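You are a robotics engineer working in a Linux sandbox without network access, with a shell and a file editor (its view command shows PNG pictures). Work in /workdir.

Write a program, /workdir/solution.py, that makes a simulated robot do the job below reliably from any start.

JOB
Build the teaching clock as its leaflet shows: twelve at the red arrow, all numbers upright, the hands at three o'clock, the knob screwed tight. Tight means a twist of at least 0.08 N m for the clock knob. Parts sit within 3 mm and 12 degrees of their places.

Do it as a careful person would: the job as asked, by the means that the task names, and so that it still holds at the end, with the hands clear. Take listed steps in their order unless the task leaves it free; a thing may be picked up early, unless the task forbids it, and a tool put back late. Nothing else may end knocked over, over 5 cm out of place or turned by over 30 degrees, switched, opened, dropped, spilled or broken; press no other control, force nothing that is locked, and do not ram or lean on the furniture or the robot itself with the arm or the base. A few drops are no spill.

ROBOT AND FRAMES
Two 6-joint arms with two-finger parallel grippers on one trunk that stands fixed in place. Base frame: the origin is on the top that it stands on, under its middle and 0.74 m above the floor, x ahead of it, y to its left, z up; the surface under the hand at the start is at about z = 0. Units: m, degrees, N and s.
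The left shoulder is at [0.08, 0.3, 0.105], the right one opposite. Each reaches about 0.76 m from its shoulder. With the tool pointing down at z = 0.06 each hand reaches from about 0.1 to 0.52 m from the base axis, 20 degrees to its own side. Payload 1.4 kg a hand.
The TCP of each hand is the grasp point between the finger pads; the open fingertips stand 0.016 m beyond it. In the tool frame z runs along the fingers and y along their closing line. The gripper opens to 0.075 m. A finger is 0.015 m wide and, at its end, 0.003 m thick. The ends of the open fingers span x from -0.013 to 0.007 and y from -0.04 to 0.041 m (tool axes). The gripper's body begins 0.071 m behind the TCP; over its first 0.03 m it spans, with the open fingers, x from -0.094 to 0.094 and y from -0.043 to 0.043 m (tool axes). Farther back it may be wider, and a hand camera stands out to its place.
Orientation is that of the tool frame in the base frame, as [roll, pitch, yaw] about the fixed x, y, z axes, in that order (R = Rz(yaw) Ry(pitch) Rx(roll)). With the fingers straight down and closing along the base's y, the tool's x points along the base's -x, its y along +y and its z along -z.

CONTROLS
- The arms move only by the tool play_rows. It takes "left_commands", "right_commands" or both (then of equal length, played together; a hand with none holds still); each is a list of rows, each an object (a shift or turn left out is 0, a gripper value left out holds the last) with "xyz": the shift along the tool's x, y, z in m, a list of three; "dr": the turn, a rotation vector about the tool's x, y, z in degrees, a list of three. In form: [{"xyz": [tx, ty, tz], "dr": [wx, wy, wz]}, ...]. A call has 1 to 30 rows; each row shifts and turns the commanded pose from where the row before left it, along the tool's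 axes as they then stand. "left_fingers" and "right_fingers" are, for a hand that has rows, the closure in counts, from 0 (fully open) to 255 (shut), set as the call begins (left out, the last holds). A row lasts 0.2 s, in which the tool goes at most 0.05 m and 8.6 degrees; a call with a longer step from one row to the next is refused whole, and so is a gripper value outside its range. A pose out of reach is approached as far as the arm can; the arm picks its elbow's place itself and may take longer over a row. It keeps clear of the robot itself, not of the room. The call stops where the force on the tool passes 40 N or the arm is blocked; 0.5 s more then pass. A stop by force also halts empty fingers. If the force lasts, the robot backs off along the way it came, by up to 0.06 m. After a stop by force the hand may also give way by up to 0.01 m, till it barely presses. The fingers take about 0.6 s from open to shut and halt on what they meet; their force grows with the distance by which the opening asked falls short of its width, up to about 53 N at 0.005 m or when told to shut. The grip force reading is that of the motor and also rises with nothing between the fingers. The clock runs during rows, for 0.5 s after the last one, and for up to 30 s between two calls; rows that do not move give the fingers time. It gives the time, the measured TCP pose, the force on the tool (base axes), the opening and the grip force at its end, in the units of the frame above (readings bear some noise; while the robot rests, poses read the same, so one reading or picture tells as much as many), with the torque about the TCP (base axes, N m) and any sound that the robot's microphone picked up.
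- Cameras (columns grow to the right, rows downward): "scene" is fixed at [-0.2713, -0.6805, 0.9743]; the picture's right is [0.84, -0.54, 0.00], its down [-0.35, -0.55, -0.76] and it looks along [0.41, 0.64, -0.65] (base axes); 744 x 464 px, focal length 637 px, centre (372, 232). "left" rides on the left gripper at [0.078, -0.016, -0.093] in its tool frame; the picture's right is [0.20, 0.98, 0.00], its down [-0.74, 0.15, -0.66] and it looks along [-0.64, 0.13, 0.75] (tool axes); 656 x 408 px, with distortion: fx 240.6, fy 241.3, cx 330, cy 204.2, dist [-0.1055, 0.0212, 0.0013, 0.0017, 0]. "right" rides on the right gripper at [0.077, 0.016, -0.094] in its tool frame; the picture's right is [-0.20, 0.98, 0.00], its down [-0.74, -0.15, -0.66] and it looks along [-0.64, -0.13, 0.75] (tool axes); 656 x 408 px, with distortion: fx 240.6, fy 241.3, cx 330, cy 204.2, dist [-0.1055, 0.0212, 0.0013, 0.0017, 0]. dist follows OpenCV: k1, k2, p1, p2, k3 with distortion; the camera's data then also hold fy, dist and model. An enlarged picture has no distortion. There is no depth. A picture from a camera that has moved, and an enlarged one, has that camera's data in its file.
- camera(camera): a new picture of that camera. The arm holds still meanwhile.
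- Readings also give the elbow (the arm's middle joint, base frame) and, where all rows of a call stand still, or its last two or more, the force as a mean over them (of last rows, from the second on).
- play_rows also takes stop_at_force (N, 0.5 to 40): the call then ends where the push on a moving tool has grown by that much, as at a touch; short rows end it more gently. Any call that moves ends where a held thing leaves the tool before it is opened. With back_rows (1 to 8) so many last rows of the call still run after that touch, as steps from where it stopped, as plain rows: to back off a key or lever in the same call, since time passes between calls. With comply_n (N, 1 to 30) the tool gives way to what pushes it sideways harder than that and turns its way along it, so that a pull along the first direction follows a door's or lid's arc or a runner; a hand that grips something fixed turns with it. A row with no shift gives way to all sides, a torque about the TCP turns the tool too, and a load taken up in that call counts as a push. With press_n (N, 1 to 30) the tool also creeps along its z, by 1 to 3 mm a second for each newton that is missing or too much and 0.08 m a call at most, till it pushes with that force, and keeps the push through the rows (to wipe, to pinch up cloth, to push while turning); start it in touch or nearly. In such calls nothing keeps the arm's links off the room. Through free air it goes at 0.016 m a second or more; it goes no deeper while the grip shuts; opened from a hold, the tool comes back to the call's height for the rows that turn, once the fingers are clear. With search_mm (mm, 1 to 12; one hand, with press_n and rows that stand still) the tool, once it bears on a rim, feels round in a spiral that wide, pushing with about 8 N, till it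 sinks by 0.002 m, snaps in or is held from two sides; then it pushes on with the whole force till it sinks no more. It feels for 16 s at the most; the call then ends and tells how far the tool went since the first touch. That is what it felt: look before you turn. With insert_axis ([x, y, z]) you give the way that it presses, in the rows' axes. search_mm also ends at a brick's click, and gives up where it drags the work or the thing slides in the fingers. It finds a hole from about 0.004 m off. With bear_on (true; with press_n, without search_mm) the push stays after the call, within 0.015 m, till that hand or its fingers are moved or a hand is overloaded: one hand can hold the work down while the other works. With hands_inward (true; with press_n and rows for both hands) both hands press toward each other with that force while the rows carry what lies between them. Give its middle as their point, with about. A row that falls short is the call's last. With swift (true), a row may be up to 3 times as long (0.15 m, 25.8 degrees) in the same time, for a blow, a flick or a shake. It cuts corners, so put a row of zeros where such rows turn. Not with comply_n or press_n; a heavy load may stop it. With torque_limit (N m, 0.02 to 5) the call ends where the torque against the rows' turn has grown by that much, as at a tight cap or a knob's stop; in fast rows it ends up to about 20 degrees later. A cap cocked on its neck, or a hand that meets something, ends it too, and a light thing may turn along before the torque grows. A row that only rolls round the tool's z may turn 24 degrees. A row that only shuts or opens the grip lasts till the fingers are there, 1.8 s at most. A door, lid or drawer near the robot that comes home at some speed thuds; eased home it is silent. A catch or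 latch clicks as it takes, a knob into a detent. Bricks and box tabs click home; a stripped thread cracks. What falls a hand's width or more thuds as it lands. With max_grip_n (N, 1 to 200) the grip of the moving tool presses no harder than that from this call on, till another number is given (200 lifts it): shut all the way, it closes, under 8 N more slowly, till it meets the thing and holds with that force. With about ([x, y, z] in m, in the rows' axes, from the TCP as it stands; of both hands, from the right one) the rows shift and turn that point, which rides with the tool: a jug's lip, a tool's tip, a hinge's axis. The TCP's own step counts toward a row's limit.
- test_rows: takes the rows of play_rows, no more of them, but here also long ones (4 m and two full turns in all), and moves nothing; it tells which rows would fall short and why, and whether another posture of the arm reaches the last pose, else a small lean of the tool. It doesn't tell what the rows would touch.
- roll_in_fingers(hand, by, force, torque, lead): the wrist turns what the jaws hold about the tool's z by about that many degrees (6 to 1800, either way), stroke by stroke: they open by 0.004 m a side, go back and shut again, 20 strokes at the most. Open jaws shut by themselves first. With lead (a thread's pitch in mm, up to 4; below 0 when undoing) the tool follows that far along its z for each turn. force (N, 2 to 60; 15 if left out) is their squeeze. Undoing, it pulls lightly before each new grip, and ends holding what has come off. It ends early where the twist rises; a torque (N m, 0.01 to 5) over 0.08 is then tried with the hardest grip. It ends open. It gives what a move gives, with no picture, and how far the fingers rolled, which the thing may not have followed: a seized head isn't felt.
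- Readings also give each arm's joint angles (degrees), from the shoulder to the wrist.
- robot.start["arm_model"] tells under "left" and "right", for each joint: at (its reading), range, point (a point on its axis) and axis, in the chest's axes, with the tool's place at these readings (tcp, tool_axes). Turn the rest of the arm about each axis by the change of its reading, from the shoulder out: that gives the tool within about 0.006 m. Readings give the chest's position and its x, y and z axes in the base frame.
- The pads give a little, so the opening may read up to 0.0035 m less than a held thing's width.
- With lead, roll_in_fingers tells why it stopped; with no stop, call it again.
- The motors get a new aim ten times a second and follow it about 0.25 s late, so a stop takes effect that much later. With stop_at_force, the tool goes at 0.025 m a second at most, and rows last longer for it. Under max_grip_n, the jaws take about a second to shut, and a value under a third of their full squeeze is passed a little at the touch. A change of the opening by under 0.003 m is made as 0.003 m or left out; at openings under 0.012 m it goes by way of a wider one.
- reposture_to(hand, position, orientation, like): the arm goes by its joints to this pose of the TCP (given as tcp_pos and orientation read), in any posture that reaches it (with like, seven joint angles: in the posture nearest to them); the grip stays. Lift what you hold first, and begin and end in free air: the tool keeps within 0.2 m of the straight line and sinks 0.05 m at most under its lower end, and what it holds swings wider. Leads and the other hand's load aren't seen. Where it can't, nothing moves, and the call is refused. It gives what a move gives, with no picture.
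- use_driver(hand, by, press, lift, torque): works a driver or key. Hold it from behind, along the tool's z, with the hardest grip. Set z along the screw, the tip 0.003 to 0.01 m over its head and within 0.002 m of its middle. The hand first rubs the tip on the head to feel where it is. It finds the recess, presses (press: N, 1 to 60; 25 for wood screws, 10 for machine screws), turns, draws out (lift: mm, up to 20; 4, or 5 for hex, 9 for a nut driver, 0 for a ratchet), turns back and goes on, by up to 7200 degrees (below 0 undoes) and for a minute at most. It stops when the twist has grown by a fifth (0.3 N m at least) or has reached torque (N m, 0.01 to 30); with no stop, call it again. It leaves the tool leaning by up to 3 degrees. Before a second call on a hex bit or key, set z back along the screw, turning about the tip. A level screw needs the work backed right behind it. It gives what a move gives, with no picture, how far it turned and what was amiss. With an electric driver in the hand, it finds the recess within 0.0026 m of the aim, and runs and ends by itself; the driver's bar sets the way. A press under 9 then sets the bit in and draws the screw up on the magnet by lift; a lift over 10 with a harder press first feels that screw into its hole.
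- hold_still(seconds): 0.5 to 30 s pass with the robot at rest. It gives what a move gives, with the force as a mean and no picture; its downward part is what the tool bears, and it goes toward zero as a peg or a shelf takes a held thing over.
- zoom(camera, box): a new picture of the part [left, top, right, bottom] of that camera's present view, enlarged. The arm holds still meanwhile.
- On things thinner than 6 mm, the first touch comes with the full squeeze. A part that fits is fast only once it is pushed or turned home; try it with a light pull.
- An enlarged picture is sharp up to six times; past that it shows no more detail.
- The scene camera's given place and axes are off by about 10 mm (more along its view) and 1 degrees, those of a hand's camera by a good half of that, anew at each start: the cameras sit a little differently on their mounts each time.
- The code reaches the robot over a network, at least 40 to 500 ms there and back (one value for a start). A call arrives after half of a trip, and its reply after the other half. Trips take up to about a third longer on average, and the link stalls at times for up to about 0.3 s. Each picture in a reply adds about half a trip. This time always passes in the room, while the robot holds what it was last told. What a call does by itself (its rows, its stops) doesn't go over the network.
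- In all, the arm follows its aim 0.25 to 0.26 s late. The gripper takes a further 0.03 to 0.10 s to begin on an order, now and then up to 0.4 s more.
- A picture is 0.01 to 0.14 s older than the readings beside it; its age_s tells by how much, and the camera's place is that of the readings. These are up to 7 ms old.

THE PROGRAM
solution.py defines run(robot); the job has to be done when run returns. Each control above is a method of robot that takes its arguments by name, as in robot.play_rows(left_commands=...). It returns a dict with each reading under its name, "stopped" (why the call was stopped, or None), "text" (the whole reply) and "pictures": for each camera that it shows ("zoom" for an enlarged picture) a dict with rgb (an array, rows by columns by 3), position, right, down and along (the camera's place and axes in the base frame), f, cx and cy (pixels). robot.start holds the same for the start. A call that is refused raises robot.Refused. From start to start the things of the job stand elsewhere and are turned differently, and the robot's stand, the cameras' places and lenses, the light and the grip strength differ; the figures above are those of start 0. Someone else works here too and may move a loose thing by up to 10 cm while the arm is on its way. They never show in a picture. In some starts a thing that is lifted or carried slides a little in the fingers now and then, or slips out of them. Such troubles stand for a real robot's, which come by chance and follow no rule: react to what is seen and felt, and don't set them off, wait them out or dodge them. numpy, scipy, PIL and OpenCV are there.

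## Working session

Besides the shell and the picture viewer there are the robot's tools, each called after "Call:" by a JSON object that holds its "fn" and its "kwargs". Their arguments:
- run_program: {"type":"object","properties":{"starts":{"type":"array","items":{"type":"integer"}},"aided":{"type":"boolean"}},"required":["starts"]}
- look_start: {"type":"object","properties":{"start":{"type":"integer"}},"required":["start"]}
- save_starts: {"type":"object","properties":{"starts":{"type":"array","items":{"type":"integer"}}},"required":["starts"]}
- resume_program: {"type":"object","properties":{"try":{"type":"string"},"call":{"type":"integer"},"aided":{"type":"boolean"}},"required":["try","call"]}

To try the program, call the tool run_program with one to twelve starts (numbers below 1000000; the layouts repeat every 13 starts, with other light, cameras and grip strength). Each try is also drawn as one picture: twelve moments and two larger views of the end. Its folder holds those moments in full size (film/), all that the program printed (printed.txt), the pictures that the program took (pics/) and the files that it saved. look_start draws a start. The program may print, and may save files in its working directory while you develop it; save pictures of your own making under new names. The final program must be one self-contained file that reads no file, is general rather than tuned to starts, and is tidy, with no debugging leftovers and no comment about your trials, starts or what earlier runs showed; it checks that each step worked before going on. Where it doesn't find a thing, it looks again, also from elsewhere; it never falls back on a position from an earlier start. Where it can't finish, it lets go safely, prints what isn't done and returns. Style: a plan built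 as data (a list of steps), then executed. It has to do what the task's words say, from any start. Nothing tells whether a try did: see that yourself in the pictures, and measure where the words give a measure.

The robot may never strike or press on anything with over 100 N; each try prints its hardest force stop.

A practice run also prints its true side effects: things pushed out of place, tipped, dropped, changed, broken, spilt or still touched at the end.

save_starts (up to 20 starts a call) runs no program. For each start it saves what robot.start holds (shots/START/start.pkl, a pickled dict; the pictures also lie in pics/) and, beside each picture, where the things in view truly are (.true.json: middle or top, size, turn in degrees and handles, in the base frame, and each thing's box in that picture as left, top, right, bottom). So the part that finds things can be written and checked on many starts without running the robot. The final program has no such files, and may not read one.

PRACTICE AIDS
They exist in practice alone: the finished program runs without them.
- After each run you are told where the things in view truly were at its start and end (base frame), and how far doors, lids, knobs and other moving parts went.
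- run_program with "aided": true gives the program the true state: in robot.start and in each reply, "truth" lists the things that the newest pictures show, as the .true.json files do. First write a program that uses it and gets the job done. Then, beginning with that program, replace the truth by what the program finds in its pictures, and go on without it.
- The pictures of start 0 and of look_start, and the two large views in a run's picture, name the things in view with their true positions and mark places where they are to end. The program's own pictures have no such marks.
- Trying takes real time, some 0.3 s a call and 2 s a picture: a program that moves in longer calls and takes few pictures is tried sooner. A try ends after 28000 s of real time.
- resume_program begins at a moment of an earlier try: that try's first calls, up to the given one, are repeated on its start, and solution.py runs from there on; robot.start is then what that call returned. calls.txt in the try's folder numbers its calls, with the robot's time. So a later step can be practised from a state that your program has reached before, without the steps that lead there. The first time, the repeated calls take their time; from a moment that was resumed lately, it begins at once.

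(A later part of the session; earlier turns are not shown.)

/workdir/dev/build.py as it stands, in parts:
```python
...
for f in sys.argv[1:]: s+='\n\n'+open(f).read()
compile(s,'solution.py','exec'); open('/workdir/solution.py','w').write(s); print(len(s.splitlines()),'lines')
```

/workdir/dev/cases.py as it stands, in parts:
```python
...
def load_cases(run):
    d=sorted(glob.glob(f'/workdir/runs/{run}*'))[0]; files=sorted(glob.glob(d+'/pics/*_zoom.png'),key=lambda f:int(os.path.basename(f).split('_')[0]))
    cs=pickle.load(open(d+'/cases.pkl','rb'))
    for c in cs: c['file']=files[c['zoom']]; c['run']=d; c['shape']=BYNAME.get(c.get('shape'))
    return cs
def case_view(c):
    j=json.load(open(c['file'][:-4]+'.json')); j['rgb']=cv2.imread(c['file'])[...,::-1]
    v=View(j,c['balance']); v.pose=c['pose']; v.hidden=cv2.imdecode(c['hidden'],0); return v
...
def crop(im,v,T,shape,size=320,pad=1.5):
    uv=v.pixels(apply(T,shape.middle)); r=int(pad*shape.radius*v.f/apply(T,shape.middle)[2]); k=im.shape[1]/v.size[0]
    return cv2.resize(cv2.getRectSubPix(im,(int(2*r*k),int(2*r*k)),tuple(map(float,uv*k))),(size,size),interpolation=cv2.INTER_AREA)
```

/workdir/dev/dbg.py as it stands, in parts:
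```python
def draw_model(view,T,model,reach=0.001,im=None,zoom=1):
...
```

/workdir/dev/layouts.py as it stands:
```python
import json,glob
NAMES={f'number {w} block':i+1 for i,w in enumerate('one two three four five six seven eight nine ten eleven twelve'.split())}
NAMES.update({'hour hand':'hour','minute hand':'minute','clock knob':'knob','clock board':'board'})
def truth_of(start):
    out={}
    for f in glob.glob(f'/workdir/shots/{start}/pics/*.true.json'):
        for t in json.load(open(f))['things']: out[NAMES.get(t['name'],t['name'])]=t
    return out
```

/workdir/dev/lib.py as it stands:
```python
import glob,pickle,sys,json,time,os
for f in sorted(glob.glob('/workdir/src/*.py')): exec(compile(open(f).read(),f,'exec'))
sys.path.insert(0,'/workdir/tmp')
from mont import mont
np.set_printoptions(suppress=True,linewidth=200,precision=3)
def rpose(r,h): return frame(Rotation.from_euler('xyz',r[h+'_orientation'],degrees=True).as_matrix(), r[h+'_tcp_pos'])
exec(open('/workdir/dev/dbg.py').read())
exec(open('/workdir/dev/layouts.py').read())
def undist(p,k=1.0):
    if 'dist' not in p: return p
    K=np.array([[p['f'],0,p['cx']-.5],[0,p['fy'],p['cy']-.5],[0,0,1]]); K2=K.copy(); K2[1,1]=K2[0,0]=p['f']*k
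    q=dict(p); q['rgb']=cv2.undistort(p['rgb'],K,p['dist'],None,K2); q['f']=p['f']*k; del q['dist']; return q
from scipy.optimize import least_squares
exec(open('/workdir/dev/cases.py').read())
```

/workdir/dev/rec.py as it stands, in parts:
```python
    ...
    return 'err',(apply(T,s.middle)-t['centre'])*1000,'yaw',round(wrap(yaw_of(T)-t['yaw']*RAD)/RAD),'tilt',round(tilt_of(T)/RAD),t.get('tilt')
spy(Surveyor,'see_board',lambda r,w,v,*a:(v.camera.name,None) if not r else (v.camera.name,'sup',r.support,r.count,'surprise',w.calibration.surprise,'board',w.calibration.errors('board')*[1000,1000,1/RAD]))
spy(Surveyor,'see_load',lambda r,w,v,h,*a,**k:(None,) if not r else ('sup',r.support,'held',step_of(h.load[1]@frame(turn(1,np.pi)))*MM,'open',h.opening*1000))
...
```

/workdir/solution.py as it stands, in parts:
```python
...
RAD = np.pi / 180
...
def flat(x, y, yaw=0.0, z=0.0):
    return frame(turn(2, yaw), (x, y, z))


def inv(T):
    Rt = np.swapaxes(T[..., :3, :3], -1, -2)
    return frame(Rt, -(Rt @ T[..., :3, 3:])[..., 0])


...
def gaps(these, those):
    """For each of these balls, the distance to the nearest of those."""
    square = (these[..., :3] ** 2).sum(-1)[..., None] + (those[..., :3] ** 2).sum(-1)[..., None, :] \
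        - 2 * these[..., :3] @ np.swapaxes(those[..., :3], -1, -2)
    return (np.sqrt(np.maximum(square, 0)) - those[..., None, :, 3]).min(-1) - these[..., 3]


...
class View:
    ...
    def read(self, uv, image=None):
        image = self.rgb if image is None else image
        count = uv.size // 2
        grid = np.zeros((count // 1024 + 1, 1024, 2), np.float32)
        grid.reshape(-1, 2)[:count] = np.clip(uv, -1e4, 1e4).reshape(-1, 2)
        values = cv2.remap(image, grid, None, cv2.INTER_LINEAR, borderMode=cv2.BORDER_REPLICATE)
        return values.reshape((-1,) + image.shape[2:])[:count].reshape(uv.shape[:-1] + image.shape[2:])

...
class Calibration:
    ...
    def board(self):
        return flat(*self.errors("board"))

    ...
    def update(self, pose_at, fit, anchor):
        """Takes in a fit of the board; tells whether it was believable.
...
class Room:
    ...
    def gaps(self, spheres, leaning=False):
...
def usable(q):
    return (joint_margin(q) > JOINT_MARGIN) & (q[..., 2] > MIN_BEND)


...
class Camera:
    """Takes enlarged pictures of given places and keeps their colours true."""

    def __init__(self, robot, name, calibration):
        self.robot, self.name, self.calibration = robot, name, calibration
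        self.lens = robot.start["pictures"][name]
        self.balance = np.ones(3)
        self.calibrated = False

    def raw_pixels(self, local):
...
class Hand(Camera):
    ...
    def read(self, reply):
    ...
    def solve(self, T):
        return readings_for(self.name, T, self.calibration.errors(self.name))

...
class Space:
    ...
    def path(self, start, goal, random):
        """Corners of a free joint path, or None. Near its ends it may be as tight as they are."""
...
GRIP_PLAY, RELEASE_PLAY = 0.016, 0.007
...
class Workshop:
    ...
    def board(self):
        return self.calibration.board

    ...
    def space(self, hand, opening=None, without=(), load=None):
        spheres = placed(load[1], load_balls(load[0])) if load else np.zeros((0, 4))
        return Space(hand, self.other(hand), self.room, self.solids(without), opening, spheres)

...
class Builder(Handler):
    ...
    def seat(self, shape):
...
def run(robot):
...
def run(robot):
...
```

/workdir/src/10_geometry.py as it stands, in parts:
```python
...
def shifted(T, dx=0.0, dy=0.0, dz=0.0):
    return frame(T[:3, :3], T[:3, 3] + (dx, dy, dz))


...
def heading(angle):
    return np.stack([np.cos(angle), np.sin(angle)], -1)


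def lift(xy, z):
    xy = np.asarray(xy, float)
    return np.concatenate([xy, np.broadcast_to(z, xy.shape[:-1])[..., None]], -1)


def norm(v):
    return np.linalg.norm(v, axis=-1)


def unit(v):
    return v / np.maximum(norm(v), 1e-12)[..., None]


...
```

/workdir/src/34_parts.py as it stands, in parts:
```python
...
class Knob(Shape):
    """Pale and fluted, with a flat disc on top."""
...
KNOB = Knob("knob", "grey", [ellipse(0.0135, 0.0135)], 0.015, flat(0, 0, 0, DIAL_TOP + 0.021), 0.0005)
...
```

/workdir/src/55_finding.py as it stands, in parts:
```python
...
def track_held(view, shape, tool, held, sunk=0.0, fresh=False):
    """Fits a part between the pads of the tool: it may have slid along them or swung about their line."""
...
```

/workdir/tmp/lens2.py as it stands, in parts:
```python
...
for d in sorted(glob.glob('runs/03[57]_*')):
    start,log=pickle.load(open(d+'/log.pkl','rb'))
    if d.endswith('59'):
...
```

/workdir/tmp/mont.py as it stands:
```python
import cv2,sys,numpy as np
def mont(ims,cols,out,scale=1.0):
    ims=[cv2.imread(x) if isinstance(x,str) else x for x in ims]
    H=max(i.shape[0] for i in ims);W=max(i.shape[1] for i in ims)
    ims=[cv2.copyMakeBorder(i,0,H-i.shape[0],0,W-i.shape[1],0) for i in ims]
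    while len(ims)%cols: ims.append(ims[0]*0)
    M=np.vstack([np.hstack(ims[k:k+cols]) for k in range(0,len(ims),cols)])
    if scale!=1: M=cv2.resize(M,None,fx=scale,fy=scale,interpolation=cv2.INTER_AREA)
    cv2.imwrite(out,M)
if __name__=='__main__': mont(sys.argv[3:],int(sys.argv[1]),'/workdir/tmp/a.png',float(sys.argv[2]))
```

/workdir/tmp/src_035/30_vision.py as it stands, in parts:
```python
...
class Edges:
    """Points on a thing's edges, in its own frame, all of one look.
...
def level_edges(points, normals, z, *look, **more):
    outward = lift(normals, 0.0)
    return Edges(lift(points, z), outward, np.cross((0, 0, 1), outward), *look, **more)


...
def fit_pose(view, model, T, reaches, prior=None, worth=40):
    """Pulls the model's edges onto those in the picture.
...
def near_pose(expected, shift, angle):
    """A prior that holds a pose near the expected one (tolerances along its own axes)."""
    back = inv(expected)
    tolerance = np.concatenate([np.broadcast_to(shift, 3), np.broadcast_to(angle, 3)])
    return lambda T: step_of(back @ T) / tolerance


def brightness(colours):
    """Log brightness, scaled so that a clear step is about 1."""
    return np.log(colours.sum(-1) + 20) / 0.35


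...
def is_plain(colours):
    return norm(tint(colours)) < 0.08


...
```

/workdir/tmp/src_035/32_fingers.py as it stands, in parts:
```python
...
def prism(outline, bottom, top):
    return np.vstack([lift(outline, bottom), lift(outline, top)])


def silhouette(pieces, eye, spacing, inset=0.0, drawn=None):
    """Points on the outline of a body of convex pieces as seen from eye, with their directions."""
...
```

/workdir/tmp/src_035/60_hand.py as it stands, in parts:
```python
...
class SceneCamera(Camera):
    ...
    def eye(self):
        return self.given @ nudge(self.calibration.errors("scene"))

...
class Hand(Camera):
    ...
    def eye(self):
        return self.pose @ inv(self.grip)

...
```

```bash
cd /workdir && cat dev/cases.py | head -40; cat > dev/replay.py <<'EOF'
"""python -i style helper: replay(run, upto) runs that try's own solution.py on its logged replies."""
import pickle,glob,types,sys,os,numpy as np
from PIL import Image
class Halt(BaseException): pass
class Player:
    class Refused(Exception): pass
    def __init__(s,d,upto):
        s.d=d; s.start,s.log=pickle.load(open(d+'/log.pkl','rb')); s.n=0; s.z=0; s.upto=upto
        s.pics=sorted(glob.glob(d+'/pics/*_zoom.png'),key=lambda f:int(os.path.basename(f).split('_')[0]))
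    def __getattr__(s,name):
        def call(**k):
            if s.n>=s.upto: raise Halt
            n,kk,r=s.log[s.n]; s.n+=1
            assert n==name,(s.n,n,name)
            if n=='zoom':
                assert abs(np.array(kk['box'])-k['box']).max()<=2,(s.n,kk,k)
                r=dict(r); r['pictures']={'zoom':dict(r['pictures']['zoom'],rgb=np.array(Image.open(s.pics[s.z]).convert('RGB')))}; s.z+=1
            return r
        return call
def replay(run,upto,source=None):
    d='/workdir/runs/'+run; m=types.ModuleType('m'); exec(compile(open(source or d+'/solution.py').read(),'sol','exec'),m.__dict__)
    cwd=os.getcwd(); os.makedirs('/tmp/replay',exist_ok=True); os.chdir('/tmp/replay')
    try: m.run(Player(d,upto))
    except Halt: pass
    os.chdir(cwd)
    return m,m.BUILDER
EOF
cat > tmp/r1.py <<'EOF'
exec(open('/workdir/dev/replay.py').read())
m,b=replay('037_start52',314); globals().update({k:v for k,v in m.__dict__.items() if not k.startswith('__')})
np.set_printoptions(precision=3)
h=b.hands[0]; shape,held=h.load
P=(b.board@shape.seat@inv(held))[None]
for dz in (0,0.002,0.035):
    q=h.solve(flat(0,0,0,dz)@P); print(dz,q/RAD,usable(q),b.space(h,h.opening+0.002).gaps(q,ignore_other=True), b.space(h,0.036+RELEASE_PLAY).gaps(q,ignore_other=True))
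print(b.strangers, {s.name:T[:3,3] for s,T in b.loose.items()})
EOF
time python tmp/r1.py
```

```text
BYNAME={s.name:s for s in SHAPES}
def load_cases(run):
    d=sorted(glob.glob(f'/workdir/runs/{run}*'))[0]; files=sorted(glob.glob(d+'/pics/*_zoom.png'),key=lambda f:int(os.path.basename(f).split('_')[0]))
    cs=pickle.load(open(d+'/cases.pkl','rb'))
    for c in cs: c['file']=files[c['zoom']]; c['run']=d; c['shape']=BYNAME.get(c.get('shape'))
    return cs
def case_view(c):
    j=json.load(open(c['file'][:-4]+'.json')); j['rgb']=cv2.imread(c['file'])[...,::-1]
    v=View(j,c['balance']); v.pose=c['pose']; v.hidden=cv2.imdecode(c['hidden'],0); return v
MM=np.array([1000,1000,1000,1/RAD,1/RAD,1/RAD])
def crop(im,v,T,shape,size=320,pad=1.5):
    uv=v.pixels(apply(T,shape.middle)); r=int(pad*shape.radius*v.f/apply(T,shape.middle)[2]); k=im.shape[1]/v.size[0]
    return cv2.resize(cv2.getRectSubPix(im,(int(2*r*k),int(2*r*k)),tuple(map(float,uv*k))),(size,size),interpolation=cv2.INTER_AREA)
0 [[  8.811  -2.126 126.541  53.394  90.108  95.332]] [ True] [[ 0.093  0.084 -0.001  0.02 ]] [[0.093 0.084 0.002 0.02 ]]
0.002 [[  8.808  -2.288 126.211  53.885  90.108  95.329]] [ True] [[ 0.093  0.084 -0.001  0.022]] [[0.093 0.084 0.002 0.022]]
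0.035 [[  8.758  -4.369 120.342  61.823  90.109  95.279]] [ True] [[0.093 0.083 0.022 0.055]] [[0.093 0.083 0.022 0.055]]
[('blue', array([ 0.27 , -0.415,  0.012])), ('blue', array([ 0.288, -0.338,  0.012])), ('orange', array([-0.116,  0.311,  0.012])), ('orange', array([-0.122,  0.425,  0.012])), ('orange', array([0.307, 0.218, 0.012]))] {'knob': array([0.301, 0.559, 0.   ]), 'block 12': array([ 0.235,  0.622, -0.004]), 'hour hand': array([ 0.178,  0.442, -0.003]), 'block 11': array([ 0.205,  0.526, -0.004]), 'minute hand': array([ 0.316, -0.233,  0.   ]), 'block 10': array([ 0.159, -0.138,  0.   ])}
real	0m34.103s
user	0m43.806s
sys	0m1.793s
```

```bash
cd /workdir && awk -F'[][]' '$2>=364 && $2<=378' runs/037_start53/trace.txt | cut -c1-400; echo; grep see_board runs/037_start57/trace.txt | awk '{print $1,$2,$3,$8,$9,$10,$11,$12,$13,$14}' | awk 'NR%3==0' | tr '\n' ';' | sed 's/see_board//g'; echo;  awk -F'[][]' '$2>=415 && $2<=428' runs/037_start59/trace.txt | cut -c1-400; awk -F'[][]' '$2>=368 && $2<=374' runs/037_start59/trace.txt | cut -c1-300
```

```text
[364] glide right miss [0.1 0.1 1.1] [-0.   0.1 -0.3] F [1.  0.3 2.8]
[365] note minute hand n o   t r u t h
[366] glide right miss [-0.4 -0.4  1.8] [-0.   0.1 -0.3] F [3.5 2.  8. ]
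[368] see_load sup 0.93 held [-6.5 -0.3 20.1 -8.7 -8.2 90.5] open 25.0
[369] glide right miss [-0.3  0.4 -1.6] [-0.1 -0.   0. ] F [-2.8 -1.6 -1.4]
[369] PUT DOWN minute hand
[370] see_load sup 0.94 held [-6.5 -0.2 20.1 -8.8 -8.2 90.5] open 25.0
[371] STOPPED stopped in row 4 (right hand): the held thing left the tool; the commanded pose is now the measured one
[371] follow right 3 q [ 36.  13. 105.  72.  88.  31.] miss [  1.7 -36.7  11.8]
[371] TROUBLE the right arm does not get there: stopped in row 4 (right hand): the held thing left the tool; the commanded pose is now the measured one
[373] follow right 4 q [ 58.  -3. 110.  61. 132. -74.] miss [-0.8 -0.2  0.4]
[374] look right
[375] recognise blue [ 32.  -28.6] ('minute hand', 1.2, 0.86)
[375] note minute hand n o   t r u t h
[376] recognise blue [ 21.4 -27.3] None
[377] recognise blue [ 27.1 -14.3] ('minute hand', 1.75, 0.87)
[377] note minute hand n o   t r u t h
[377] identify right missing [] strangers [('orange', [-8.0, 14.0]), ('blue', [30.0, -24.0]), ('blue', [21.0, -27.0])]
[377] PICK minute hand right width 25.6 cost 0.0
[378] follow right 3 q [ 32.   5. 116.  62.  92.  48.] miss [-0.6 -0.1  0.4]

[18]  left 1.38 board [293.8 376.8 -86.6]  ;[26]  left 3.34 board [294.4 378.4 -86.6]  ;[37]  right 2.73 board [294.5 379.2 -86.5]  ;[93]  left 1.0 board [294.5 379.1 -86.4]  ;[100]  left 0.38 board [294.5 378.4 -86.5]  ;[115]  left 0.58 board [294.1 379. -86.3]  ;[131]  left 2.28 board [294.1 378.8 -86.3]  ;[147]  left 4.57 board [294.5 378.4 -86.4]  ;[154]  left 2.59 board [294.5 378.7 -86.4]  ;[169]  left 0.31 board [294.8 378.2 -86.4]  ;[185]  left 0.42 board [294.2 378.6 -86.4]  ;[201]  left 2.37 board [294.2 379.1 -86.4]  ;[208]  left 0.98 board [294.4 379.2 -86.4]  ;[223]  left 0.27 board [294. 379.4 -86.4]  ;[241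]  left 2.33 board [293.9 379.3 -86.3]  ;[271]  left 1.26 board [294.1 379.1 -86.4]  ;[278]  left 0.58 board [294.2 379.2 -86.5]  ;[307]  left 0.89 board [294.1 379.1 -86.4]  ;[323]  left 0.26 board [294.1 379.1 -86.4]  ;[330]  left 1.65 board [293.7 379.4 -86.3]  ;[345]  left 1.34 board [293.8 379.4 -86.3]  ;[379]  left 3.73 board [293.9 379.6 -86.4]  ;[386]  left 0.36 board [294.1 379.4 -86.3]  ;[416]  left 0.44 board [294.3 379.8 -86.2]  ;[425]  left 0.27 board [299.5 381.4 -86.2]  ;[432]  left 0.25 board [299.2 381.9 -86.1]  ;[440]  left 0.27 board [302.5 383.4 -85.5]  ;[448]  left 0.41 board [302.8 383.6 -85.4]  ;[456]  left 0.51 board [306.7 384.2 -85.5]  ;[464]  left 0.41 board [306.5 385.2 -85.3]  ;[485]  left 0.4 board [306.3 385.4 -85.3]  ;[506]  left 0.33 board [306.6 385.4 -85.3]  ;[522]  left 0.9 board [306.9 384.8 -86.2]  ;[538]  left 0.23 board [307. 384.7 -86.1]  ;[549]  left 0.27 board [307. 385.3 -86. ] ;[565]  left 0.13 board [307. 384.7 -86.1]  ;
[415] see_load sup 0.8 held [  -7.3    0.    27.5    0.1    1.3 -179.4] open 25.6
[415] see_board left sup 0.97 262 surprise 0.84 board [ 313.5  157.  -136.1]
[415] sight_seat [-0.7  0.6 -1.7  0.2 -0.1 -0.3] F [-1.1 -0.1  2.5]
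[417] glide left miss [ 1.3  0.3 -0.4] [-0.  -0.3  0.1] F [-0.1 -0.3 -1.9]
[418] see_board left sup 0.99 288 surprise 0.53 board [ 313.3  157.1 -136. ]
[418] see_seated block 6 [-0.1  0.7 -1.4  0.6  0.2 -0.3]
[418] STEP put the block 7 in its place clock 525.6 cpu 30.34
[418] PICK block 7 left width 33.0 cost 0.21
[420] follow left 3 q [ 30. -19. 137.  73.  94. -39.] miss [ 0.6 -0.5  0.1]
[423] note block 7 n o   t r u t h
[424] TEXT left hand out of reach, approached as far as the arm can: row 1 (row 1: the arm would meet the robot's body; short by 0.01 m and 0.0 degrees)
[424] glide left miss [ 1.3 -1.5 10.4] [-0.   0.2  0.5] F [ 0.  -0.3  1.6]
[424] TROUBLE the left arm was stopped: out of reach
[426] glide left miss [-0.3  0.7 -1.3] [-0.1 -0.  -0. ] F [-0.5 -1.6 -1.5]
[426] PICK block 7 left width 33.0 cost 0.83
[428] follow left 2 q [ 29.  -7. 133.  76.  97. -26.] miss [-1.   0.4 -0.2]
[369] glide left miss [-0.1 -0.3 -0.9] [ 0.   0.1 -0.1] F [-2.   1.4 -2.4]
[370] see_board left sup 0.92 153 surprise 1.79 board [ 312.9  156.  -136.2]
[370] see_seated block 5 [ 0.4 -0.2 -1.9  0.   0.   0.1]
[370] STEP put the block 6 in its place clock 470.9 cpu 28.56
[370] PICK block 6 left width 27.0 cost 0.21
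[371] TEXT left hand would fall short: row 27, 28, 29, 30 (row 27: the arm would meet the robot's body; short by 0.007 m and 0.0 degrees; no clear posture reaches the last pose from here; it does with the tool turned by [-13.0, 8.0, 0.0] degrees about the base axes)
[371] TROUBLE the left arm does not get there: no free way
[371] PICK block 6 left width 27.0 cost 0.83
[372] TEXT left hand would fall short: row 28, 29, 30 (row 28: the arm would meet the robot's body; short by 0.007 m and 0.0 degrees; another posture of the arm reaches the last pose)
[372] TROUBLE the left arm does not get there: no free way
[372] PICK block 6 left width 39.0 cost 1.63
[374] follow left 3 q [ 37.  -2. 128.  77.  86.   3.] miss [2.8 0.7 0.1]
```

```bash
cd /workdir && awk -F'[][]' '$2>=408 && $2<=470' runs/037_start57/trace.txt | cut -c1-150 | grep -v see_board
```

```text
[409] see_load sup 0.8 held [ -1.1   0.3  22.2  -0.4   0.1 -74.4] open 25.7
[410] glide left miss [ 0.7  0.6 -1.6] [ 0.  -0.1 -0.1] F [3.  4.4 0. ]
[411] follow left 3 q [-19.   5. 108.  68.  92.  -2.] miss [-0.   0.6  0.8]
[412] see_load sup 0.72 held [  0.6  -0.1  17.9  -0.5   0.1 -74.7] open 25.7
[412] sight_seat [  -0.3   -1.8   30.     0.2   -0.2 -179.9] F [-0.4 -0.1  1.3]
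[413] glide left miss [-0.3  0.9  0.7] [-0.   0.1  0.1] F [-0.9 -0.9  1.1]
[414] see_load sup 0.64 held [  0.7  -0.1  17.9  -0.6   0.1 -74.7] open 25.7
[414] sight_seat [  -0.5   -0.2   15.5    0.1   -0.4 -179.9] F [-0.9 -0.9  1.1]
[415] STOPPED stopped in row 7 (left hand): the force on the tool changed by as much as was asked; the commanded pose now lies on the row's line, as f
[415] glide left miss [-1.3  0.1  6. ] [-0.1  0.3  0.3] F [-3.6 -2.3  3. ]
[416] see_load None
[416] sight_seat [   0.6   -1.6    7.4    0.2   -0.5 -180. ] F [-3.6 -2.3  3. ]
[418] STOPPED stopped in row 5 (left hand): the force on the tool changed by as much as was asked; the commanded pose now lies on the row's line, as f
[419] see_load sup 0.52 held [  0.9  -0.2  18.2  -0.4   0.3 -74.7] open 25.7
[419] sight_seat [  0.9  -2.3   7.1  -0.2  -0.7 180. ] F [2.6 1.9 2.3]
[421] STOPPED stopped in row 5 (left hand): the force on the tool changed by as much as was asked; the commanded pose now lies on the row's line, as f
[422] see_load None
[422] sight_seat [  0.9  -2.3   7.2  -0.4   0.1 179.9] F [-4.2 -1.2  1.7]
[424] STOPPED stopped in row 5 (left hand): the force on the tool changed by as much as was asked; the commanded pose now lies on the row's line, as f
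[425] see_load None
[425] sight_seat [  0.8  -2.    7.1  -0.6   0.9 179.9] F [-1.5 -0.7  2. ]
[427] STOPPED stopped in row 5 (left hand): the force on the tool changed by as much as was asked; the commanded pose now lies on the row's line, as f
[428] see_load None
[428] sight_seat [  0.7  -1.6   7.1  -0.8   1.4 179.9] F [-1.7 -0.1  0.5]
[429] glide left miss [ 2.1  0.9 -0.9] [ 0.1 -0.4  0.2] F [2.3 1.6 1.3]
[430] see_load sup 0.65 held [  1.1  -0.   18.3  -0.6   0.2 -74.7] open 25.4
[430] sight_seat [  1.1  -3.5  12.7  -0.   -0.5 179.9] F [2.3 1.6 1.3]
[431] glide left miss [-0.1  0.4 -1. ] [ 0.  -0.3 -0.1] F [-2.3 -1.1 -0.9]
[432] see_load sup 0.64 held [  1.2  -0.1  18.3  -0.5   0.3 -74.7] open 25.4
[432] sight_seat [ -0.3  -0.1  13.9  -0.2  -0.4 179.8] F [-2.3 -1.1 -0.9]
[433] glide left miss [-1.  -0.8  4.5] [-0.3  0.3 -0.1] F [ 4.5  1.5 15.1]
[434] see_load None
[434] sight_seat [   0.6   -1.5    6.9    0.6   -0.5 -179.9] F [ 4.5  1.5 15.1]
[436] STOPPED stopped in row 5 (left hand): the force on the tool changed by as much as was asked; the commanded pose now lies on the row's line, as f
[437] see_load None
[437] sight_seat [  0.6  -1.8   6.9  -0.3   0.  179.4] F [-2.9 -1.3  1.5]
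[439] STOPPED stopped in row 5 (left hand): the force on the tool changed by as much as was asked; the commanded pose now lies on the row's line, as f
[440] see_load None
[440] sight_seat [  0.6  -1.7   6.9  -0.5   0.6 179.5] F [-2.1 -1.   2.9]
[442] STOPPED stopped in row 5 (left hand): the force on the tool changed by as much as was asked; the commanded pose now lies on the row's line, as f
[443] see_load None
[443] sight_seat [  0.7  -1.6   6.8  -0.7   1.4 179.5] F [-4.5 -1.4  1.7]
[445] STOPPED stopped in row 5 (left hand): the force on the tool changed by as much as was asked; the commanded pose now lies on the row's line, as f
[446] see_load None
[446] sight_seat [  0.7  -1.6   6.8  -0.7   1.6 179.5] F [-0.4 -1.4  1.6]
[447] glide left miss [ 1.7  0.8 -1.5] [ 0.2 -0.3  0.2] F [1.9 1.7 0.4]
[448] see_load sup 0.63 held [  1.4  -0.1  18.4  -0.5   0.3 -74.7] open 25.4
[448] sight_seat [  0.2  -2.   13.    0.1  -0.3 179.6] F [1.9 1.7 0.4]
[449] glide left miss [-1.1 -0.5  4.2] [-0. -0.  0.] F [ 4.7  0.8 15.3]
[450] see_load None
[450] sight_seat [   0.5   -1.2    6.6   -0.     0.1 -180. ] F [ 4.7  0.8 15.3]
[452] STOPPED stopped in row 5 (left hand): the force on the tool changed by as much as was asked; the commanded pose now lies on the row's line, as f
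[453] see_load sup 0.62 held [  1.7   0.   18.7  -0.7   0.3 -74.7] open 25.2
[453] sight_seat [   0.6   -1.9    6.3   -0.3    0.6 -180. ] F [-3.  -1.9  1. ]
[455] STOPPED stopped in row 5 (left hand): the force on the tool changed by as much as was asked; the commanded pose now lies on the row's line, as f
[456] see_load sup 0.52 held [  2.   -0.1  18.9  -0.5   0.5 -74.7] open 25.2
[456] sight_seat [   0.8   -2.1    6.1    0.2   -0.3 -180. ] F [-3.6 -1.9  0.3]
[459] see_load sup 0.56 held [  2.1  -0.1  19.   -0.5   0.5 -74.7] open 25.2
[459] sight_seat [  0.6  -1.6   5.9  -0.5   0.7 180. ] F [ 4.1 -0.3 14.7]
[461] glide left miss [ 0.6 -0.2 -1.7] [-0.   0.  -0.1] F [-0.4 -0.5 -0.6]
[462] see_seated knob [ 0.   0.   3.5 -0.   0.1  0. ]
[462] STEP screw the knob tight clock 675.1 cpu 33.2
[462] plan_strokes left 0.0 -180.0 -340.0
[463] follow left 2 q [-28.   2. 112.  68.  92.  65.] miss [ 0.6 -0.1 -0.5]
[465] glide left miss [0.3 0.2 0.6] [-0.  -0.   0.1] F [ 0.2 -1.2  1. ]
[468] orbit -160.0 {'torque_limit': 0.1} [0.05, -0.07, 0.09]
[470] orbit 159.57 {} [0.06, 0.03, -0.02]
```

```bash
cd /workdir && cat tmp/show.py; cat src/20_kit.py src/34_parts.py; python tmp/show.py 037_start57 409 412 414 416
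```

```text
import sys
exec(open('/workdir/dev/lib.py').read())
run=sys.argv[1]; ns=list(map(int,sys.argv[2:])); cs=load_cases(run); fs=[]
for n in ns:
    for c in cs:
        if c['n']==n and c['file'] not in fs: fs.append(c['file'])
mont([cv2.resize(cv2.imread(f),(492,306)) for f in fs],min(3,len(fs)),'/workdir/tmp/a.png')


# ---------------------------------------------------------------------------
# The kit, as its leaflet shows it. Twelve o'clock is +y in every part's frame.
# ---------------------------------------------------------------------------

BOARD_RADIUS, BOARD_TOP, BOARD_BEVEL = 0.1248, 0.018, 0.0012
DIAL_RADIUS, DIAL_TOP = 0.068, 0.0183
POCKET_RING, POCKET_FLOOR, POCKET_PLAY = 0.095, 0.009, 0.00065
POST_TOP = 0.049
ARROW = np.array([(0.0, 0.0638), (-0.0108, 0.0421), (0.0108, 0.0421)])


def ellipse(a, b, count=48):
    return heading(np.arange(count) * 2 * np.pi / count) * (a, b)


def box(a, b):
    return np.array([(a, b), (-a, b), (-a, -b), (a, -b)])


def edge_normals(outline):
    along = unit(np.roll(outline, -1, 0) - outline)
    return along[:, ::-1] * (1, -1)


def grown(outline, by):
    """The anticlockwise polygon with every side moved outward."""
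    after = edge_normals(outline)
    before = np.roll(after, 1, 0)
    return outline + by * (after + before) / (1 + (after * before).sum(1))[:, None]


def samples(outline, spacing, inset=0.0):
    """Points spread along a closed polygon, with the outward normal at each."""
    ends = np.roll(outline, -1, 0)
    length = norm(ends - outline)
    total = np.concatenate([[0], np.cumsum(length)])
    count = max(int(total[-1] / spacing), 4)
    at = (np.arange(count) + 0.5) * total[-1] / count
    side = np.searchsorted(total, at) - 1
    run = at - total[side]
    keep = (length[side] < 4 * inset) | ((run > inset) & (run < length[side] - inset))
    points = outline[side] + (ends - outline)[side] * (run / length[side])[:, None]
    return points[keep], edge_normals(outline)[side][keep]


OUTLINES = {
    "diamond": ellipse(0.0175, 0.0215, 4),
    "circle": ellipse(0.0165, 0.0165),
    "square": box(0.0145, 0.0145),
    "oblong": box(0.012, 0.018),
    "hexagon": ellipse(0.018, 0.018, 6),
    "oval": ellipse(0.0195, 0.0135),
}
BLOCK_SHAPES = ["diamond", "circle", "square", "oblong", "hexagon", "oval",
                "circle", "diamond", "oblong", "hexagon", "oval", "square"]
BLOCK_COLOURS = ["red", "orange", "yellow", "green", "blue", "purple"] * 2


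def pocket_centre(number):
    return POCKET_RING * heading(np.pi / 2 - number * np.pi / 6)


# ---------------------------------------------------------------------------
# The parts, and how they are told apart and located in a picture
# ---------------------------------------------------------------------------

def beyond(points, outline):
    """How far the points lie outside a convex outline."""
    return ((points[..., None, :] - outline) * edge_normals(outline)).sum(-1).max(-1)


class Shape:
    """A kind of part: upright convex prisms on z = 0, with a colour and a seat on the board."""

    def __init__(self, name, colour, outlines, height, seat, rounding, numeral=()):
        self.name, self.colour, self.outlines, self.height = name, colour, outlines, height
        self.seat, self.rounding = seat, rounding
        self.pieces = [prism(o, 0, height) for o in outlines]
        self.corners = np.vstack(self.pieces)
        self.middle = (self.corners.min(0) + self.corners.max(0)) / 2
        self.radius = norm(self.corners - self.middle).max()
        self.numeral = [np.array(stroke.split(), float).reshape(-1, 2) * 1e-4 for stroke in numeral]
        self.is_round = np.ptp(norm(outlines[-1])) < 1e-6 and len(outlines[-1]) > 8
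        self.symmetry = 1 if not numeral else 24 if self.is_round else self.turns_that_fit(outlines[0])
        self.ink = -1 if colour == "yellow" else 1
        rim = []
        for outline in outlines:
            points, normals = samples(outline, 0.0012, 0.0008)
            free = np.all([beyond(points, o) > 0.001 for o in outlines if o is not outline] + [points[:, 0] < 1], 0)
            rim.append(np.stack([points - rounding * normals, normals])[:, free])
        self.rim, self.normals = np.concatenate(rim, 1)
        self.uprights = [corner for o in outlines if len(o) <= 6
                         for corner in zip(grown(o, -0.3 * rounding), np.roll(edge_normals(o), 1, 0), edge_normals(o))
                         if norm(corner[0]) > 0.012]

    @staticmethod
    def turns_that_fit(outline):
        return max(n for n in (1, 2, 4, 6) if beyond(outline @ turn(2, 2 * np.pi / n)[:2, :2], outline).max() < 1e-4)

    def paint(self, colours):
        return likeness(tint(colours), self.colour)

    def model(self, eye, reach):
        """The edges that show from the eye; from below they are those of its mirror image, without the number."""
        if eye[2] > self.height / 2:
            return self.edges_from_above(eye, reach, self.numeral)
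        every = self.edges_from_above(eye * (1, 1, -1) + (0, 0, self.height), reach, [])
        for edges in every:
            edges.points = edges.points * (1, 1, -1) + (0, 0, self.height)
        return every

    def edges_from_above(self, eye, reach, numeral):
        """From afar the outline of the paint; from near by every edge, as glare and shade spoil the colour."""
        def against_background(inner, outer):
            return (self.paint(inner) > 0.5) & (self.paint(outer) < 0.5)

        def painted(inner, outer):
            return (self.paint(inner) > 0.3) & (self.paint(outer) < 0.8)

        def in_view(points):
            at_top = points[:, :2] + (eye - points)[:, :2] * (top - points[:, 2:]) / max(eye[2], 2 * top)
            return np.all([beyond(at_top, outline) > -r for outline in self.outlines], 0)

        r, top = self.rounding, self.height - self.rounding
        facing = (unit(eye - lift(self.rim, top))[:, :2] * self.normals).sum(1)
        overlook = unit(eye - (0, 0, top))[2]
        far, near = facing < 0, facing > 0.06
        foot = (facing > 0.2 * (reach < 0.003)) & in_view(lift(self.rim + r * self.normals, r))
        if reach >= 0.003:
            return [level_edges(self.rim[side], self.normals[side], z, self.paint, against_background, bulge=r)
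                    for side, z in ((far, top), (foot, r))]
        face = np.clip(overlook / 0.3, 0, 1)
        edges = [
            level_edges(self.rim[far], self.normals[far], top, any_change, bulge=r, weight=max(face, 0.01), blur=1.5e-4),
            level_edges(self.rim[foot], self.normals[foot], r, any_change, painted, bulge=r, blur=1.5e-4),
            level_edges(self.rim[near] + 0.7 * r * self.normals[near], self.normals[near], top + 0.7 * r,
                        any_change, weight=0.6 if self.numeral else 0.25, blur=3e-4),
        ]
        for corner, before, after in self.uprights:
            points = lift(np.tile(corner, (int(self.height / 0.0012) - 2, 1)), 0.0)
            points[:, 2] = np.linspace(0.002, self.height - 0.002, len(points))
            shown = np.array([before, after]) @ unit(eye - points.mean(0))[:2]
            if shown.max() > 0.2 and abs(shown).min() > 0.03:
                points = points[in_view(points + lift(2 * r * unit(before + after), 0))]
                outward = np.tile(lift(unit(before + after), 0), (len(points), 1))
                upward = np.tile((0, 0, 1), (len(points), 1))
                edges.append(Edges(points, outward, upward, any_change, weight=0.5, blur=3e-4))
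        if numeral and face > 0:
            points, normals = map(np.vstack, zip(*[samples(s, 0.001, 0.0003) for s in numeral]))
            edges.append(level_edges(points, normals, self.height + 0.0005, lambda c: 2 * self.ink * brightness(c),
                                     weight=0.4 * face, blur=1.5e-4))
        return edges


class Pointer(Shape):
    """A clock hand: a hub with a hole, and a blade whose tip shows best how it is tilted."""

    def __init__(self, name, colour, length, seat):
        blade = np.array([(0.0065, 0), (0.0065, length - 0.0117), (0, length), (-0.0065, length - 0.0117), (-0.0065, 0)])
        super().__init__(name, colour, [ellipse(0.0128, 0.0128), blade], 0.01, seat, 0.0002)
        self.length = length
        repeats = np.where(self.rim[:, 1] > length - 0.0117, 3, 1)
        self.rim, self.normals = np.repeat(self.rim, repeats, 0), np.repeat(self.normals, repeats, 0)

    def paint(self, colours):
        """Its narrow sides are seen at a slant, and look paler than its face."""
        return likeness(1.8 * tint(colours), self.colour)

    def edges_from_above(self, eye, reach, numeral):
        edges = super().edges_from_above(eye, reach, numeral)
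        if reach < 0.003 and unit(eye)[2] > 0.5:
            around, bore = heading(np.arange(24) * 15 * RAD), 0.0043
            bottom, top = 0.0008, self.height - 0.0008
            lit = around[norm(bore * around + eye[:2] * (top - bottom) / eye[2]) < bore]
            edges += [level_edges(bore * around, around, top, any_change, weight=0.6, blur=2e-4),
                      level_edges(bore * lit, lit, bottom, any_change, blur=1.5e-4)]
        return edges


class Knob(Shape):
    """Pale and fluted, with a flat disc on top."""

    def model(self, eye, reach):
        around, top = heading(np.arange(48) * 7.5 * RAD), 0.0117
        body = np.vstack([prism(0.0131 * around, 0, 0.0128), lift(top * around, self.height)])
        outline = silhouette([body], eye, 0.0012)
        if reach >= 0.003:
            return [Edges(*outline, lambda c: 2 * brightness(c), lambda a, b: is_plain(a))]
        near = around[around @ unit(eye)[:2] > -0.2]
        return [Edges(*outline, any_change, lambda a, b: is_plain(a), blur=2.5e-4),
                level_edges(top * near, near, self.height, lambda c: 3 * brightness(c), weight=0.5, blur=1.5e-4)]


def block(number):
    seat = flat(*pocket_centre(number), 0, POCKET_FLOOR)
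    return Shape(f"block {number}", BLOCK_COLOURS[number - 1], [OUTLINES[BLOCK_SHAPES[number - 1]]],
                 0.025, seat, 0.0006, NUMERALS.get(number, ()))


BLOCKS = [block(number) for number in range(1, 13)]
HOUR_HAND = Pointer("hour hand", "red", 0.044, flat(0, 0, -np.pi / 2, DIAL_TOP))
MINUTE_HAND = Pointer("minute hand", "blue", 0.065, flat(0, 0, 0, DIAL_TOP + 0.01))
KNOB = Knob("knob", "grey", [ellipse(0.0135, 0.0135)], 0.015, flat(0, 0, 0, DIAL_TOP + 0.021), 0.0005)
POINTERS = [HOUR_HAND, MINUTE_HAND]
SHAPES = BLOCKS + POINTERS + [KNOB]
```

View /workdir/tmp/a.png

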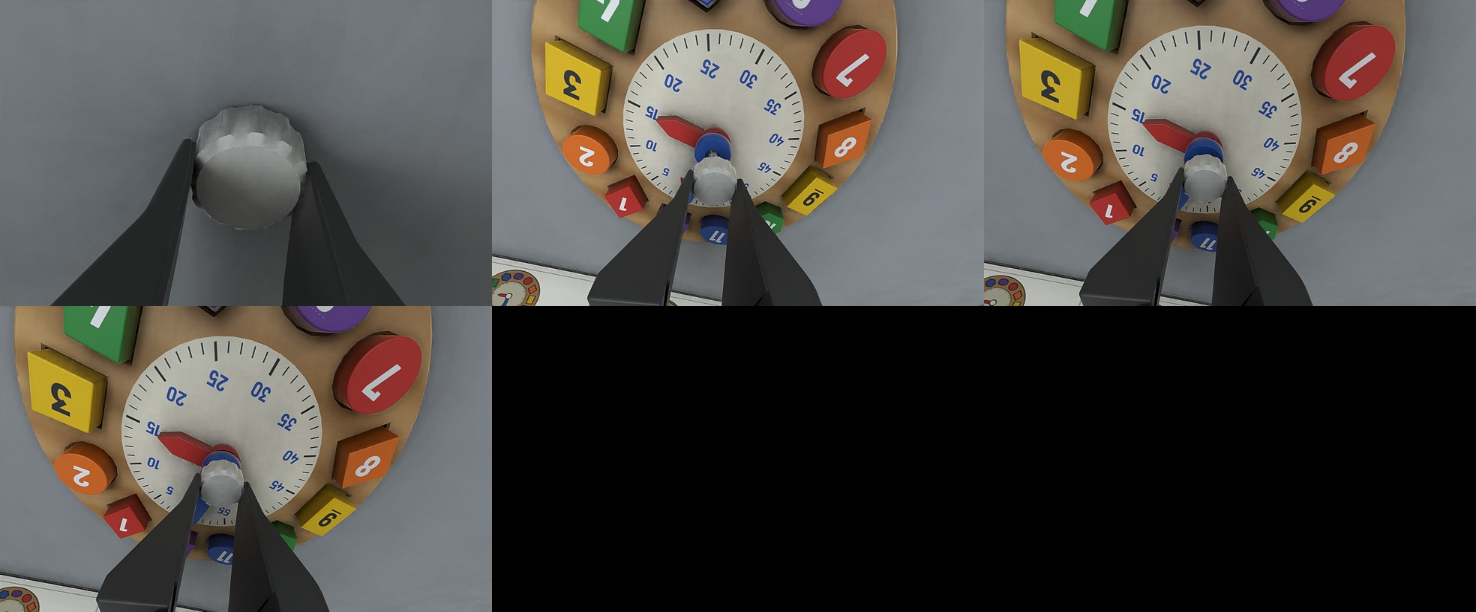

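```bash
cd /workdir && cat dev/dbg.py | head -30; cat > tmp/k3.py <<'EOF'
exec(open('/workdir/dev/lib.py').read())
cs=[c for c in load_cases('037_start57') if c['kind']=='load' and c['shape'] is KNOB]
ims=[]
good=cs[1]['held']
for c in cs[1:4]:
    v=case_view(c)
    for held in (good,cs[2]['held']):
        T=c['tool']@held
        f=fit_pose(v,KNOB.model,T,[0.0007],near_pose(T,0.0002,0.003),12)
        print(c['n'],f and (f.support,f.count))
        ims.append(crop(draw_model(v,KNOB.model,T,0.0007),v,T,KNOB,380,1.3))
mont(ims,4,'/workdir/tmp/a.png')
EOF
python tmp/k3.py
```

```text
def draw_model(view,T,model,reach=0.001,im=None,zoom=1):
    if im is None:
        im=np.clip(view.rgb[...,::-1],0,255).astype(np.uint8).copy(); im[view.hidden>0]=im[view.hidden>0]//2+np.uint8([60,0,60])
        if zoom!=1: im=cv2.resize(im,None,fx=zoom,fy=zoom,interpolation=cv2.INTER_CUBIC)
    for e in model(inv(T)[:3,3],reach):
        if not len(e.points): continue
        f=find_edges(view,T,e,reach)
        if not f: continue
        uv=view.pixels(apply(T,f['points'])); miss=f['at']-(uv*f['across']).sum(1)
        for p,g,m,a,s,nz in zip(uv,f['good'],miss,f['across'],f['scale'],f['noise']):
            p=(p+a*e.bulge*s+0.5)*zoom-0.5
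            cv2.circle(im,(int(round(p[0]*16)),int(round(p[1]*16))),16,(0,255,0) if g and abs(m)<3*nz else ((0,255,255) if g else (0,0,255)),-1,cv2.LINE_AA,4)
    return im
397 (np.float64(0.7777777777777778), 59)Traceback (most recent call last):
  File "/workdir/tmp/k3.py", line 11, in <module>
    ims.append(crop(draw_model(v,KNOB.model,T,0.0007),v,T,KNOB,380,1.3))
                    ~~~~~~~~~~^^^^^^^^^^^^^^^^^^^^^^^
  File "<string>", line 5, in draw_model
  File "/workdir/src/10_geometry.py", line 41, in inv
    Rt = np.swapaxes(T[..., :3, :3], -1, -2)
                     ~^^^^^^^^^^^^^
TypeError: 'method' object is not subscriptable
```

```bash
cd /workdir && cat > tmp/k3.py <<'EOF'
exec(open('/workdir/dev/lib.py').read())
cs={c['n']:c for c in load_cases('037_start57') if c['kind']=='load' and c['shape'] is KNOB}
print(list(cs))
ims=[]
for n in (409,412,414,416):
    c=cs[n]; v=case_view(c)
    for held in (cs[412]['held'],cs[414]['held']):
        T=c['tool']@held
        f=fit_pose(v,KNOB.model,T,[0.0007],near_pose(T,0.0002,0.003),12)
        print(c['n'],f and (f.support,f.count))
        ims.append(crop(draw_model(v,T,KNOB.model,0.0007,zoom=4 if n>409 else 1),v,T,KNOB,380,1.3))
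mont(ims,4,'/workdir/tmp/a.png')
EOF
python tmp/k3.py; awk -F'[][]' '$2>=388 && $2<=409' runs/037_start57/trace.txt | cut -c1-150 | grep -v see_board
```

```text
[395, 397, 409, 412, 414, 416, 419, 422, 425, 428, 430, 432, 434, 437, 440, 443, 446, 448, 450, 453, 456, 459]
409 (np.float64(0.7916666666666666), 63)
409 (np.float64(0.5481481481481482), 40)
412 (np.float64(0.6046511627906976), 39)
412 (np.float64(0.6916666666666667), 42)
414 (np.float64(0.6356589147286822), 41)
414 (np.float64(0.625), 38)
416 (np.float64(0.6923076923076923), 45)
416 (np.float64(0.6639344262295082), 41)
[389] note knob n o   t r u t h
[390] glide left miss [ 0.3  0.  -1. ] [-0.1  0.   0.3] F [1.7 1.1 1.8]
[391] note knob n o   t r u t h
[392] glide left miss [-0.4 -1.  -2.3] [-0.4  0.2  0.4] F [-4.6 -6.9 -1.7]
[393] glide left miss [-0.2  0.3 -0.3] [-0.1  0.   0.4] F [-1.9 -3.6 -1. ]
[395] see_load sup 0.72 held [ 5.6  0.6 18.4 17.8 32.1 57.7] open 25.6
[396] glide left miss [ 0.5 -0.3  0.6] [ 0.1 -0.   0.1] F [-4.7 -8.8 -2.1]
[396] PUT DOWN knob
[397] see_load sup 0.77 held [ 5.7  0.8 18.4 17.2 32.5 57.8] open 25.6
[398] follow left 3 q [-53.  21.  99.  31. 112.  29.] miss [-0.5 -0.5 -1.2]
[399] glide left miss [-0.6  0.5 -0.2] [-0.  -0.1 -0.1] F [-2.  -3.3  1.7]
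[401] glide left miss [-0.1  0.9 -1.6] [ 0.1 -0.1  0. ] F [ 0.7 -0.7 -1.4]
[401] note knob n o   t r u t h
[401] PICK knob left width 27.0 cost 0.0
[402] follow left 3 q [-52.  39.  67.  75.  92. -99.] miss [-0.4  1.1  0.7]
[404] note knob n o   t r u t h
[405] glide left miss [-0.3 -0.2  0.7] [-0.  0. -0.] F [-0.6 -0.2  1.5]
[406] note knob n o   t r u t h
[407] glide left miss [ 0.2 -0.5  0.8] [-0.  -0.  -0.2] F [0.2 0.4 1.3]
[409] see_load sup 0.8 held [ -1.1   0.3  22.2  -0.4   0.1 -74.4] open 25.7
```

View /workdir/tmp/a.png

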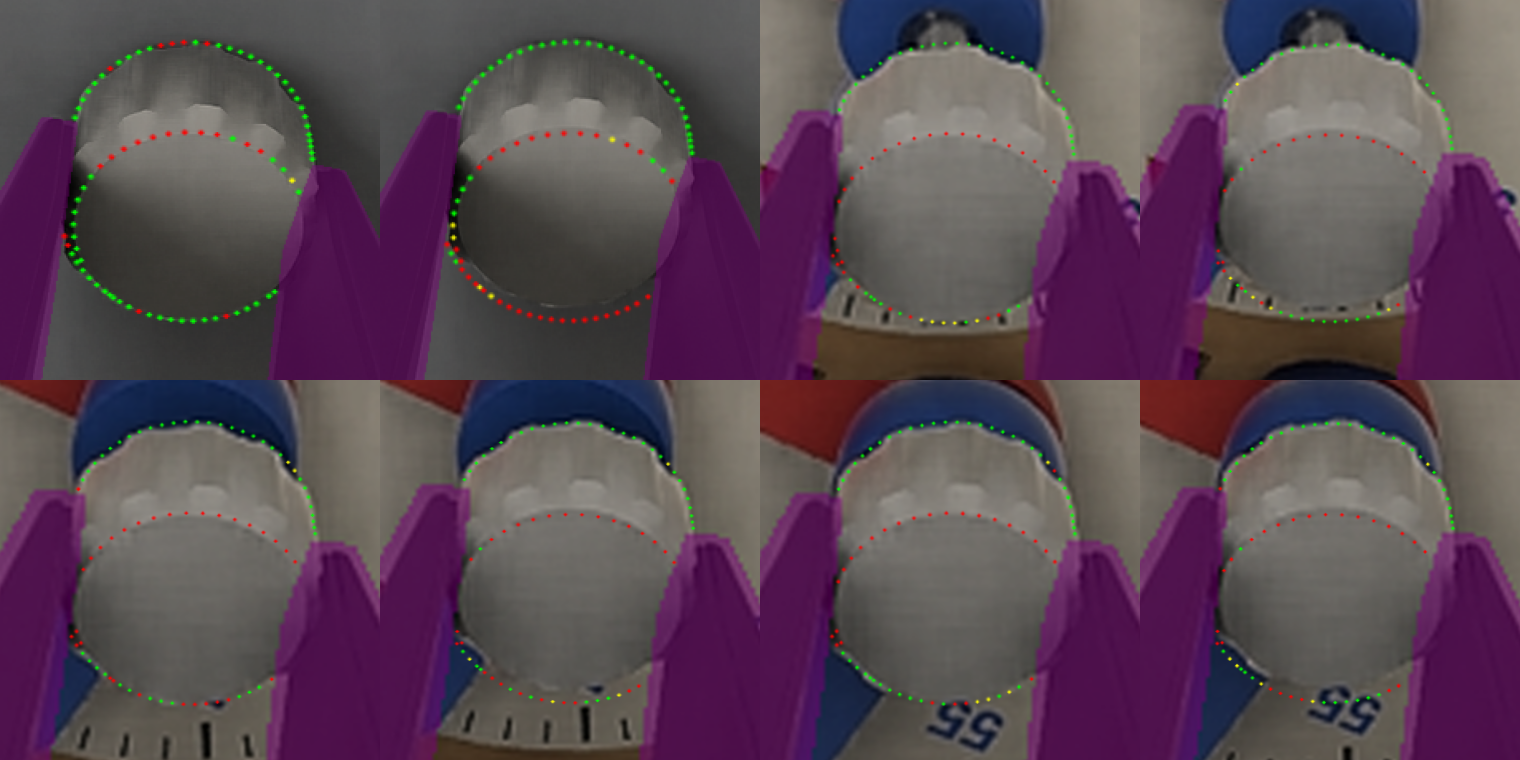

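```bash
cd /workdir && cat > tmp/k4.py <<'EOF'
exec(open('/workdir/dev/lib.py').read())
def mk(gain,top,w,blur):
    def model(self, eye, reach):
        around = heading(np.arange(48) * 7.5 * RAD)
        body = np.vstack([prism(0.0131 * around, 0, 0.0128), lift(top * around, self.height)])
        outline = silhouette([body], eye, 0.0012)
        near = around[around @ unit(eye)[:2] > -0.2]
        return [Edges(*outline, any_change, lambda a, b: is_plain(a), blur=2.5e-4),
                level_edges(top * near, near, self.height, lambda c: gain * brightness(c), weight=w, blur=blur)]
    return model
def mk2(gain,top,w,blur):
    def model(self, eye, reach):
        around = heading(np.arange(48) * 7.5 * RAD)
        outline = silhouette([prism(0.0131 * around, 0, 0.0128)], eye, 0.0012)
        at_top = outline[0][:, :2] + (eye - outline[0])[:, :2] * (self.height - outline[0][:, 2:]) / eye[2]
        keep = norm(at_top) > top+0.0005
        return [Edges(*(x[keep] for x in outline), any_change, lambda a, b: is_plain(a), blur=2.5e-4),
                level_edges(top * around, around, self.height, lambda c: gain * brightness(c)[...,None], weight=w, blur=blur)]
    return model
runs=[d[5:] for d in sorted(glob.glob('runs/03[3457]_*')) if os.path.exists(d+'/cases.pkl')]
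data=[]
for r in runs:
    cs=[c for c in load_cases(r) if c['kind']=='load' and c['shape'] is KNOB]
    ref=None
    for a,b in zip(cs,cs[1:]):
        if a.get('fresh'): ref=b['held']; data.append((r,a,ref,case_view(a),True))
        elif ref is not None and sum(d[0]==r for d in data)<6: data.append((r,a,ref,case_view(a),False))
print(len(data))
for name,model in [('old',mk(3,0.0117,0.5,1.5e-4)),('g7',mk(7,0.0117,0.8,1.5e-4)),('m2 g6',mk2(6,0.0117,1,1e-4)),('m2 g10',mk2(10,0.0117,1,1e-4)),('m2 g10 119',mk2(10,0.0119,1,1e-4)),('m2 g10 115',mk2(10,0.0115,1,1e-4))]:
    Knob.model=model; out=[]
    for r,c,ref,v,fresh in data:
        if fresh:
            f=track_held(v,KNOB,c['tool'],c['held'],0,True); cur=inv(c['tool'])@f.pose; d0=(cur-c['held'])[:3,3]
        T=c['tool']@cur; los=unit(T[:3,3]); row=[]
        for s in (0,-0.004,0.004):
            S=shifted(T,*los*s); f=fit_pose(v,KNOB.model,S,[0.001,0.0007],near_pose(S,0.001,0.003),12); row.append(f.support if f else 0)
        out.append(row+[fresh,*d0*1e3])
    out=np.array(out); m=out[:,0]-out[:,1:3].max(1); fr=out[:,3]>0
    print(name,'kept',np.percentile(out[:,0],[0,10,50]),'margin',np.percentile(m,[0,10,50]),'fresh shift',out[fr,4:].mean(0),out[fr,4:].std(0))
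EOF
python tmp/k4.py
```

```text
53
old kept [0.594 0.651 0.734] margin [-0.136 -0.061  0.008] fresh shift [-0.92   0.268  1.435] [0.568 0.222 0.998]
g7 kept [0.5   0.608 0.691] margin [-0.154 -0.056  0.011] fresh shift [-0.771  0.223  1.311] [0.599 0.215 0.956]
m2 g6 kept [0.575 0.68  0.776] margin [-0.104 -0.072  0.003] fresh shift [-1.087  0.256  1.73 ] [0.37  0.248 0.96 ]
m2 g10 kept [0.575 0.68  0.783] margin [-0.104 -0.071  0.003] fresh shift [-1.065  0.247  1.705] [0.405 0.257 0.942]
m2 g10 119 kept [0.6   0.644 0.773] margin [-0.185 -0.086  0.007] fresh shift [-1.045  0.284  1.72 ] [0.416 0.332 0.879]
m2 g10 115 kept [0.593 0.696 0.774] margin [-0.165 -0.061  0.004] fresh shift [-0.791  0.087  1.266] [0.627 0.163 1.017]
```

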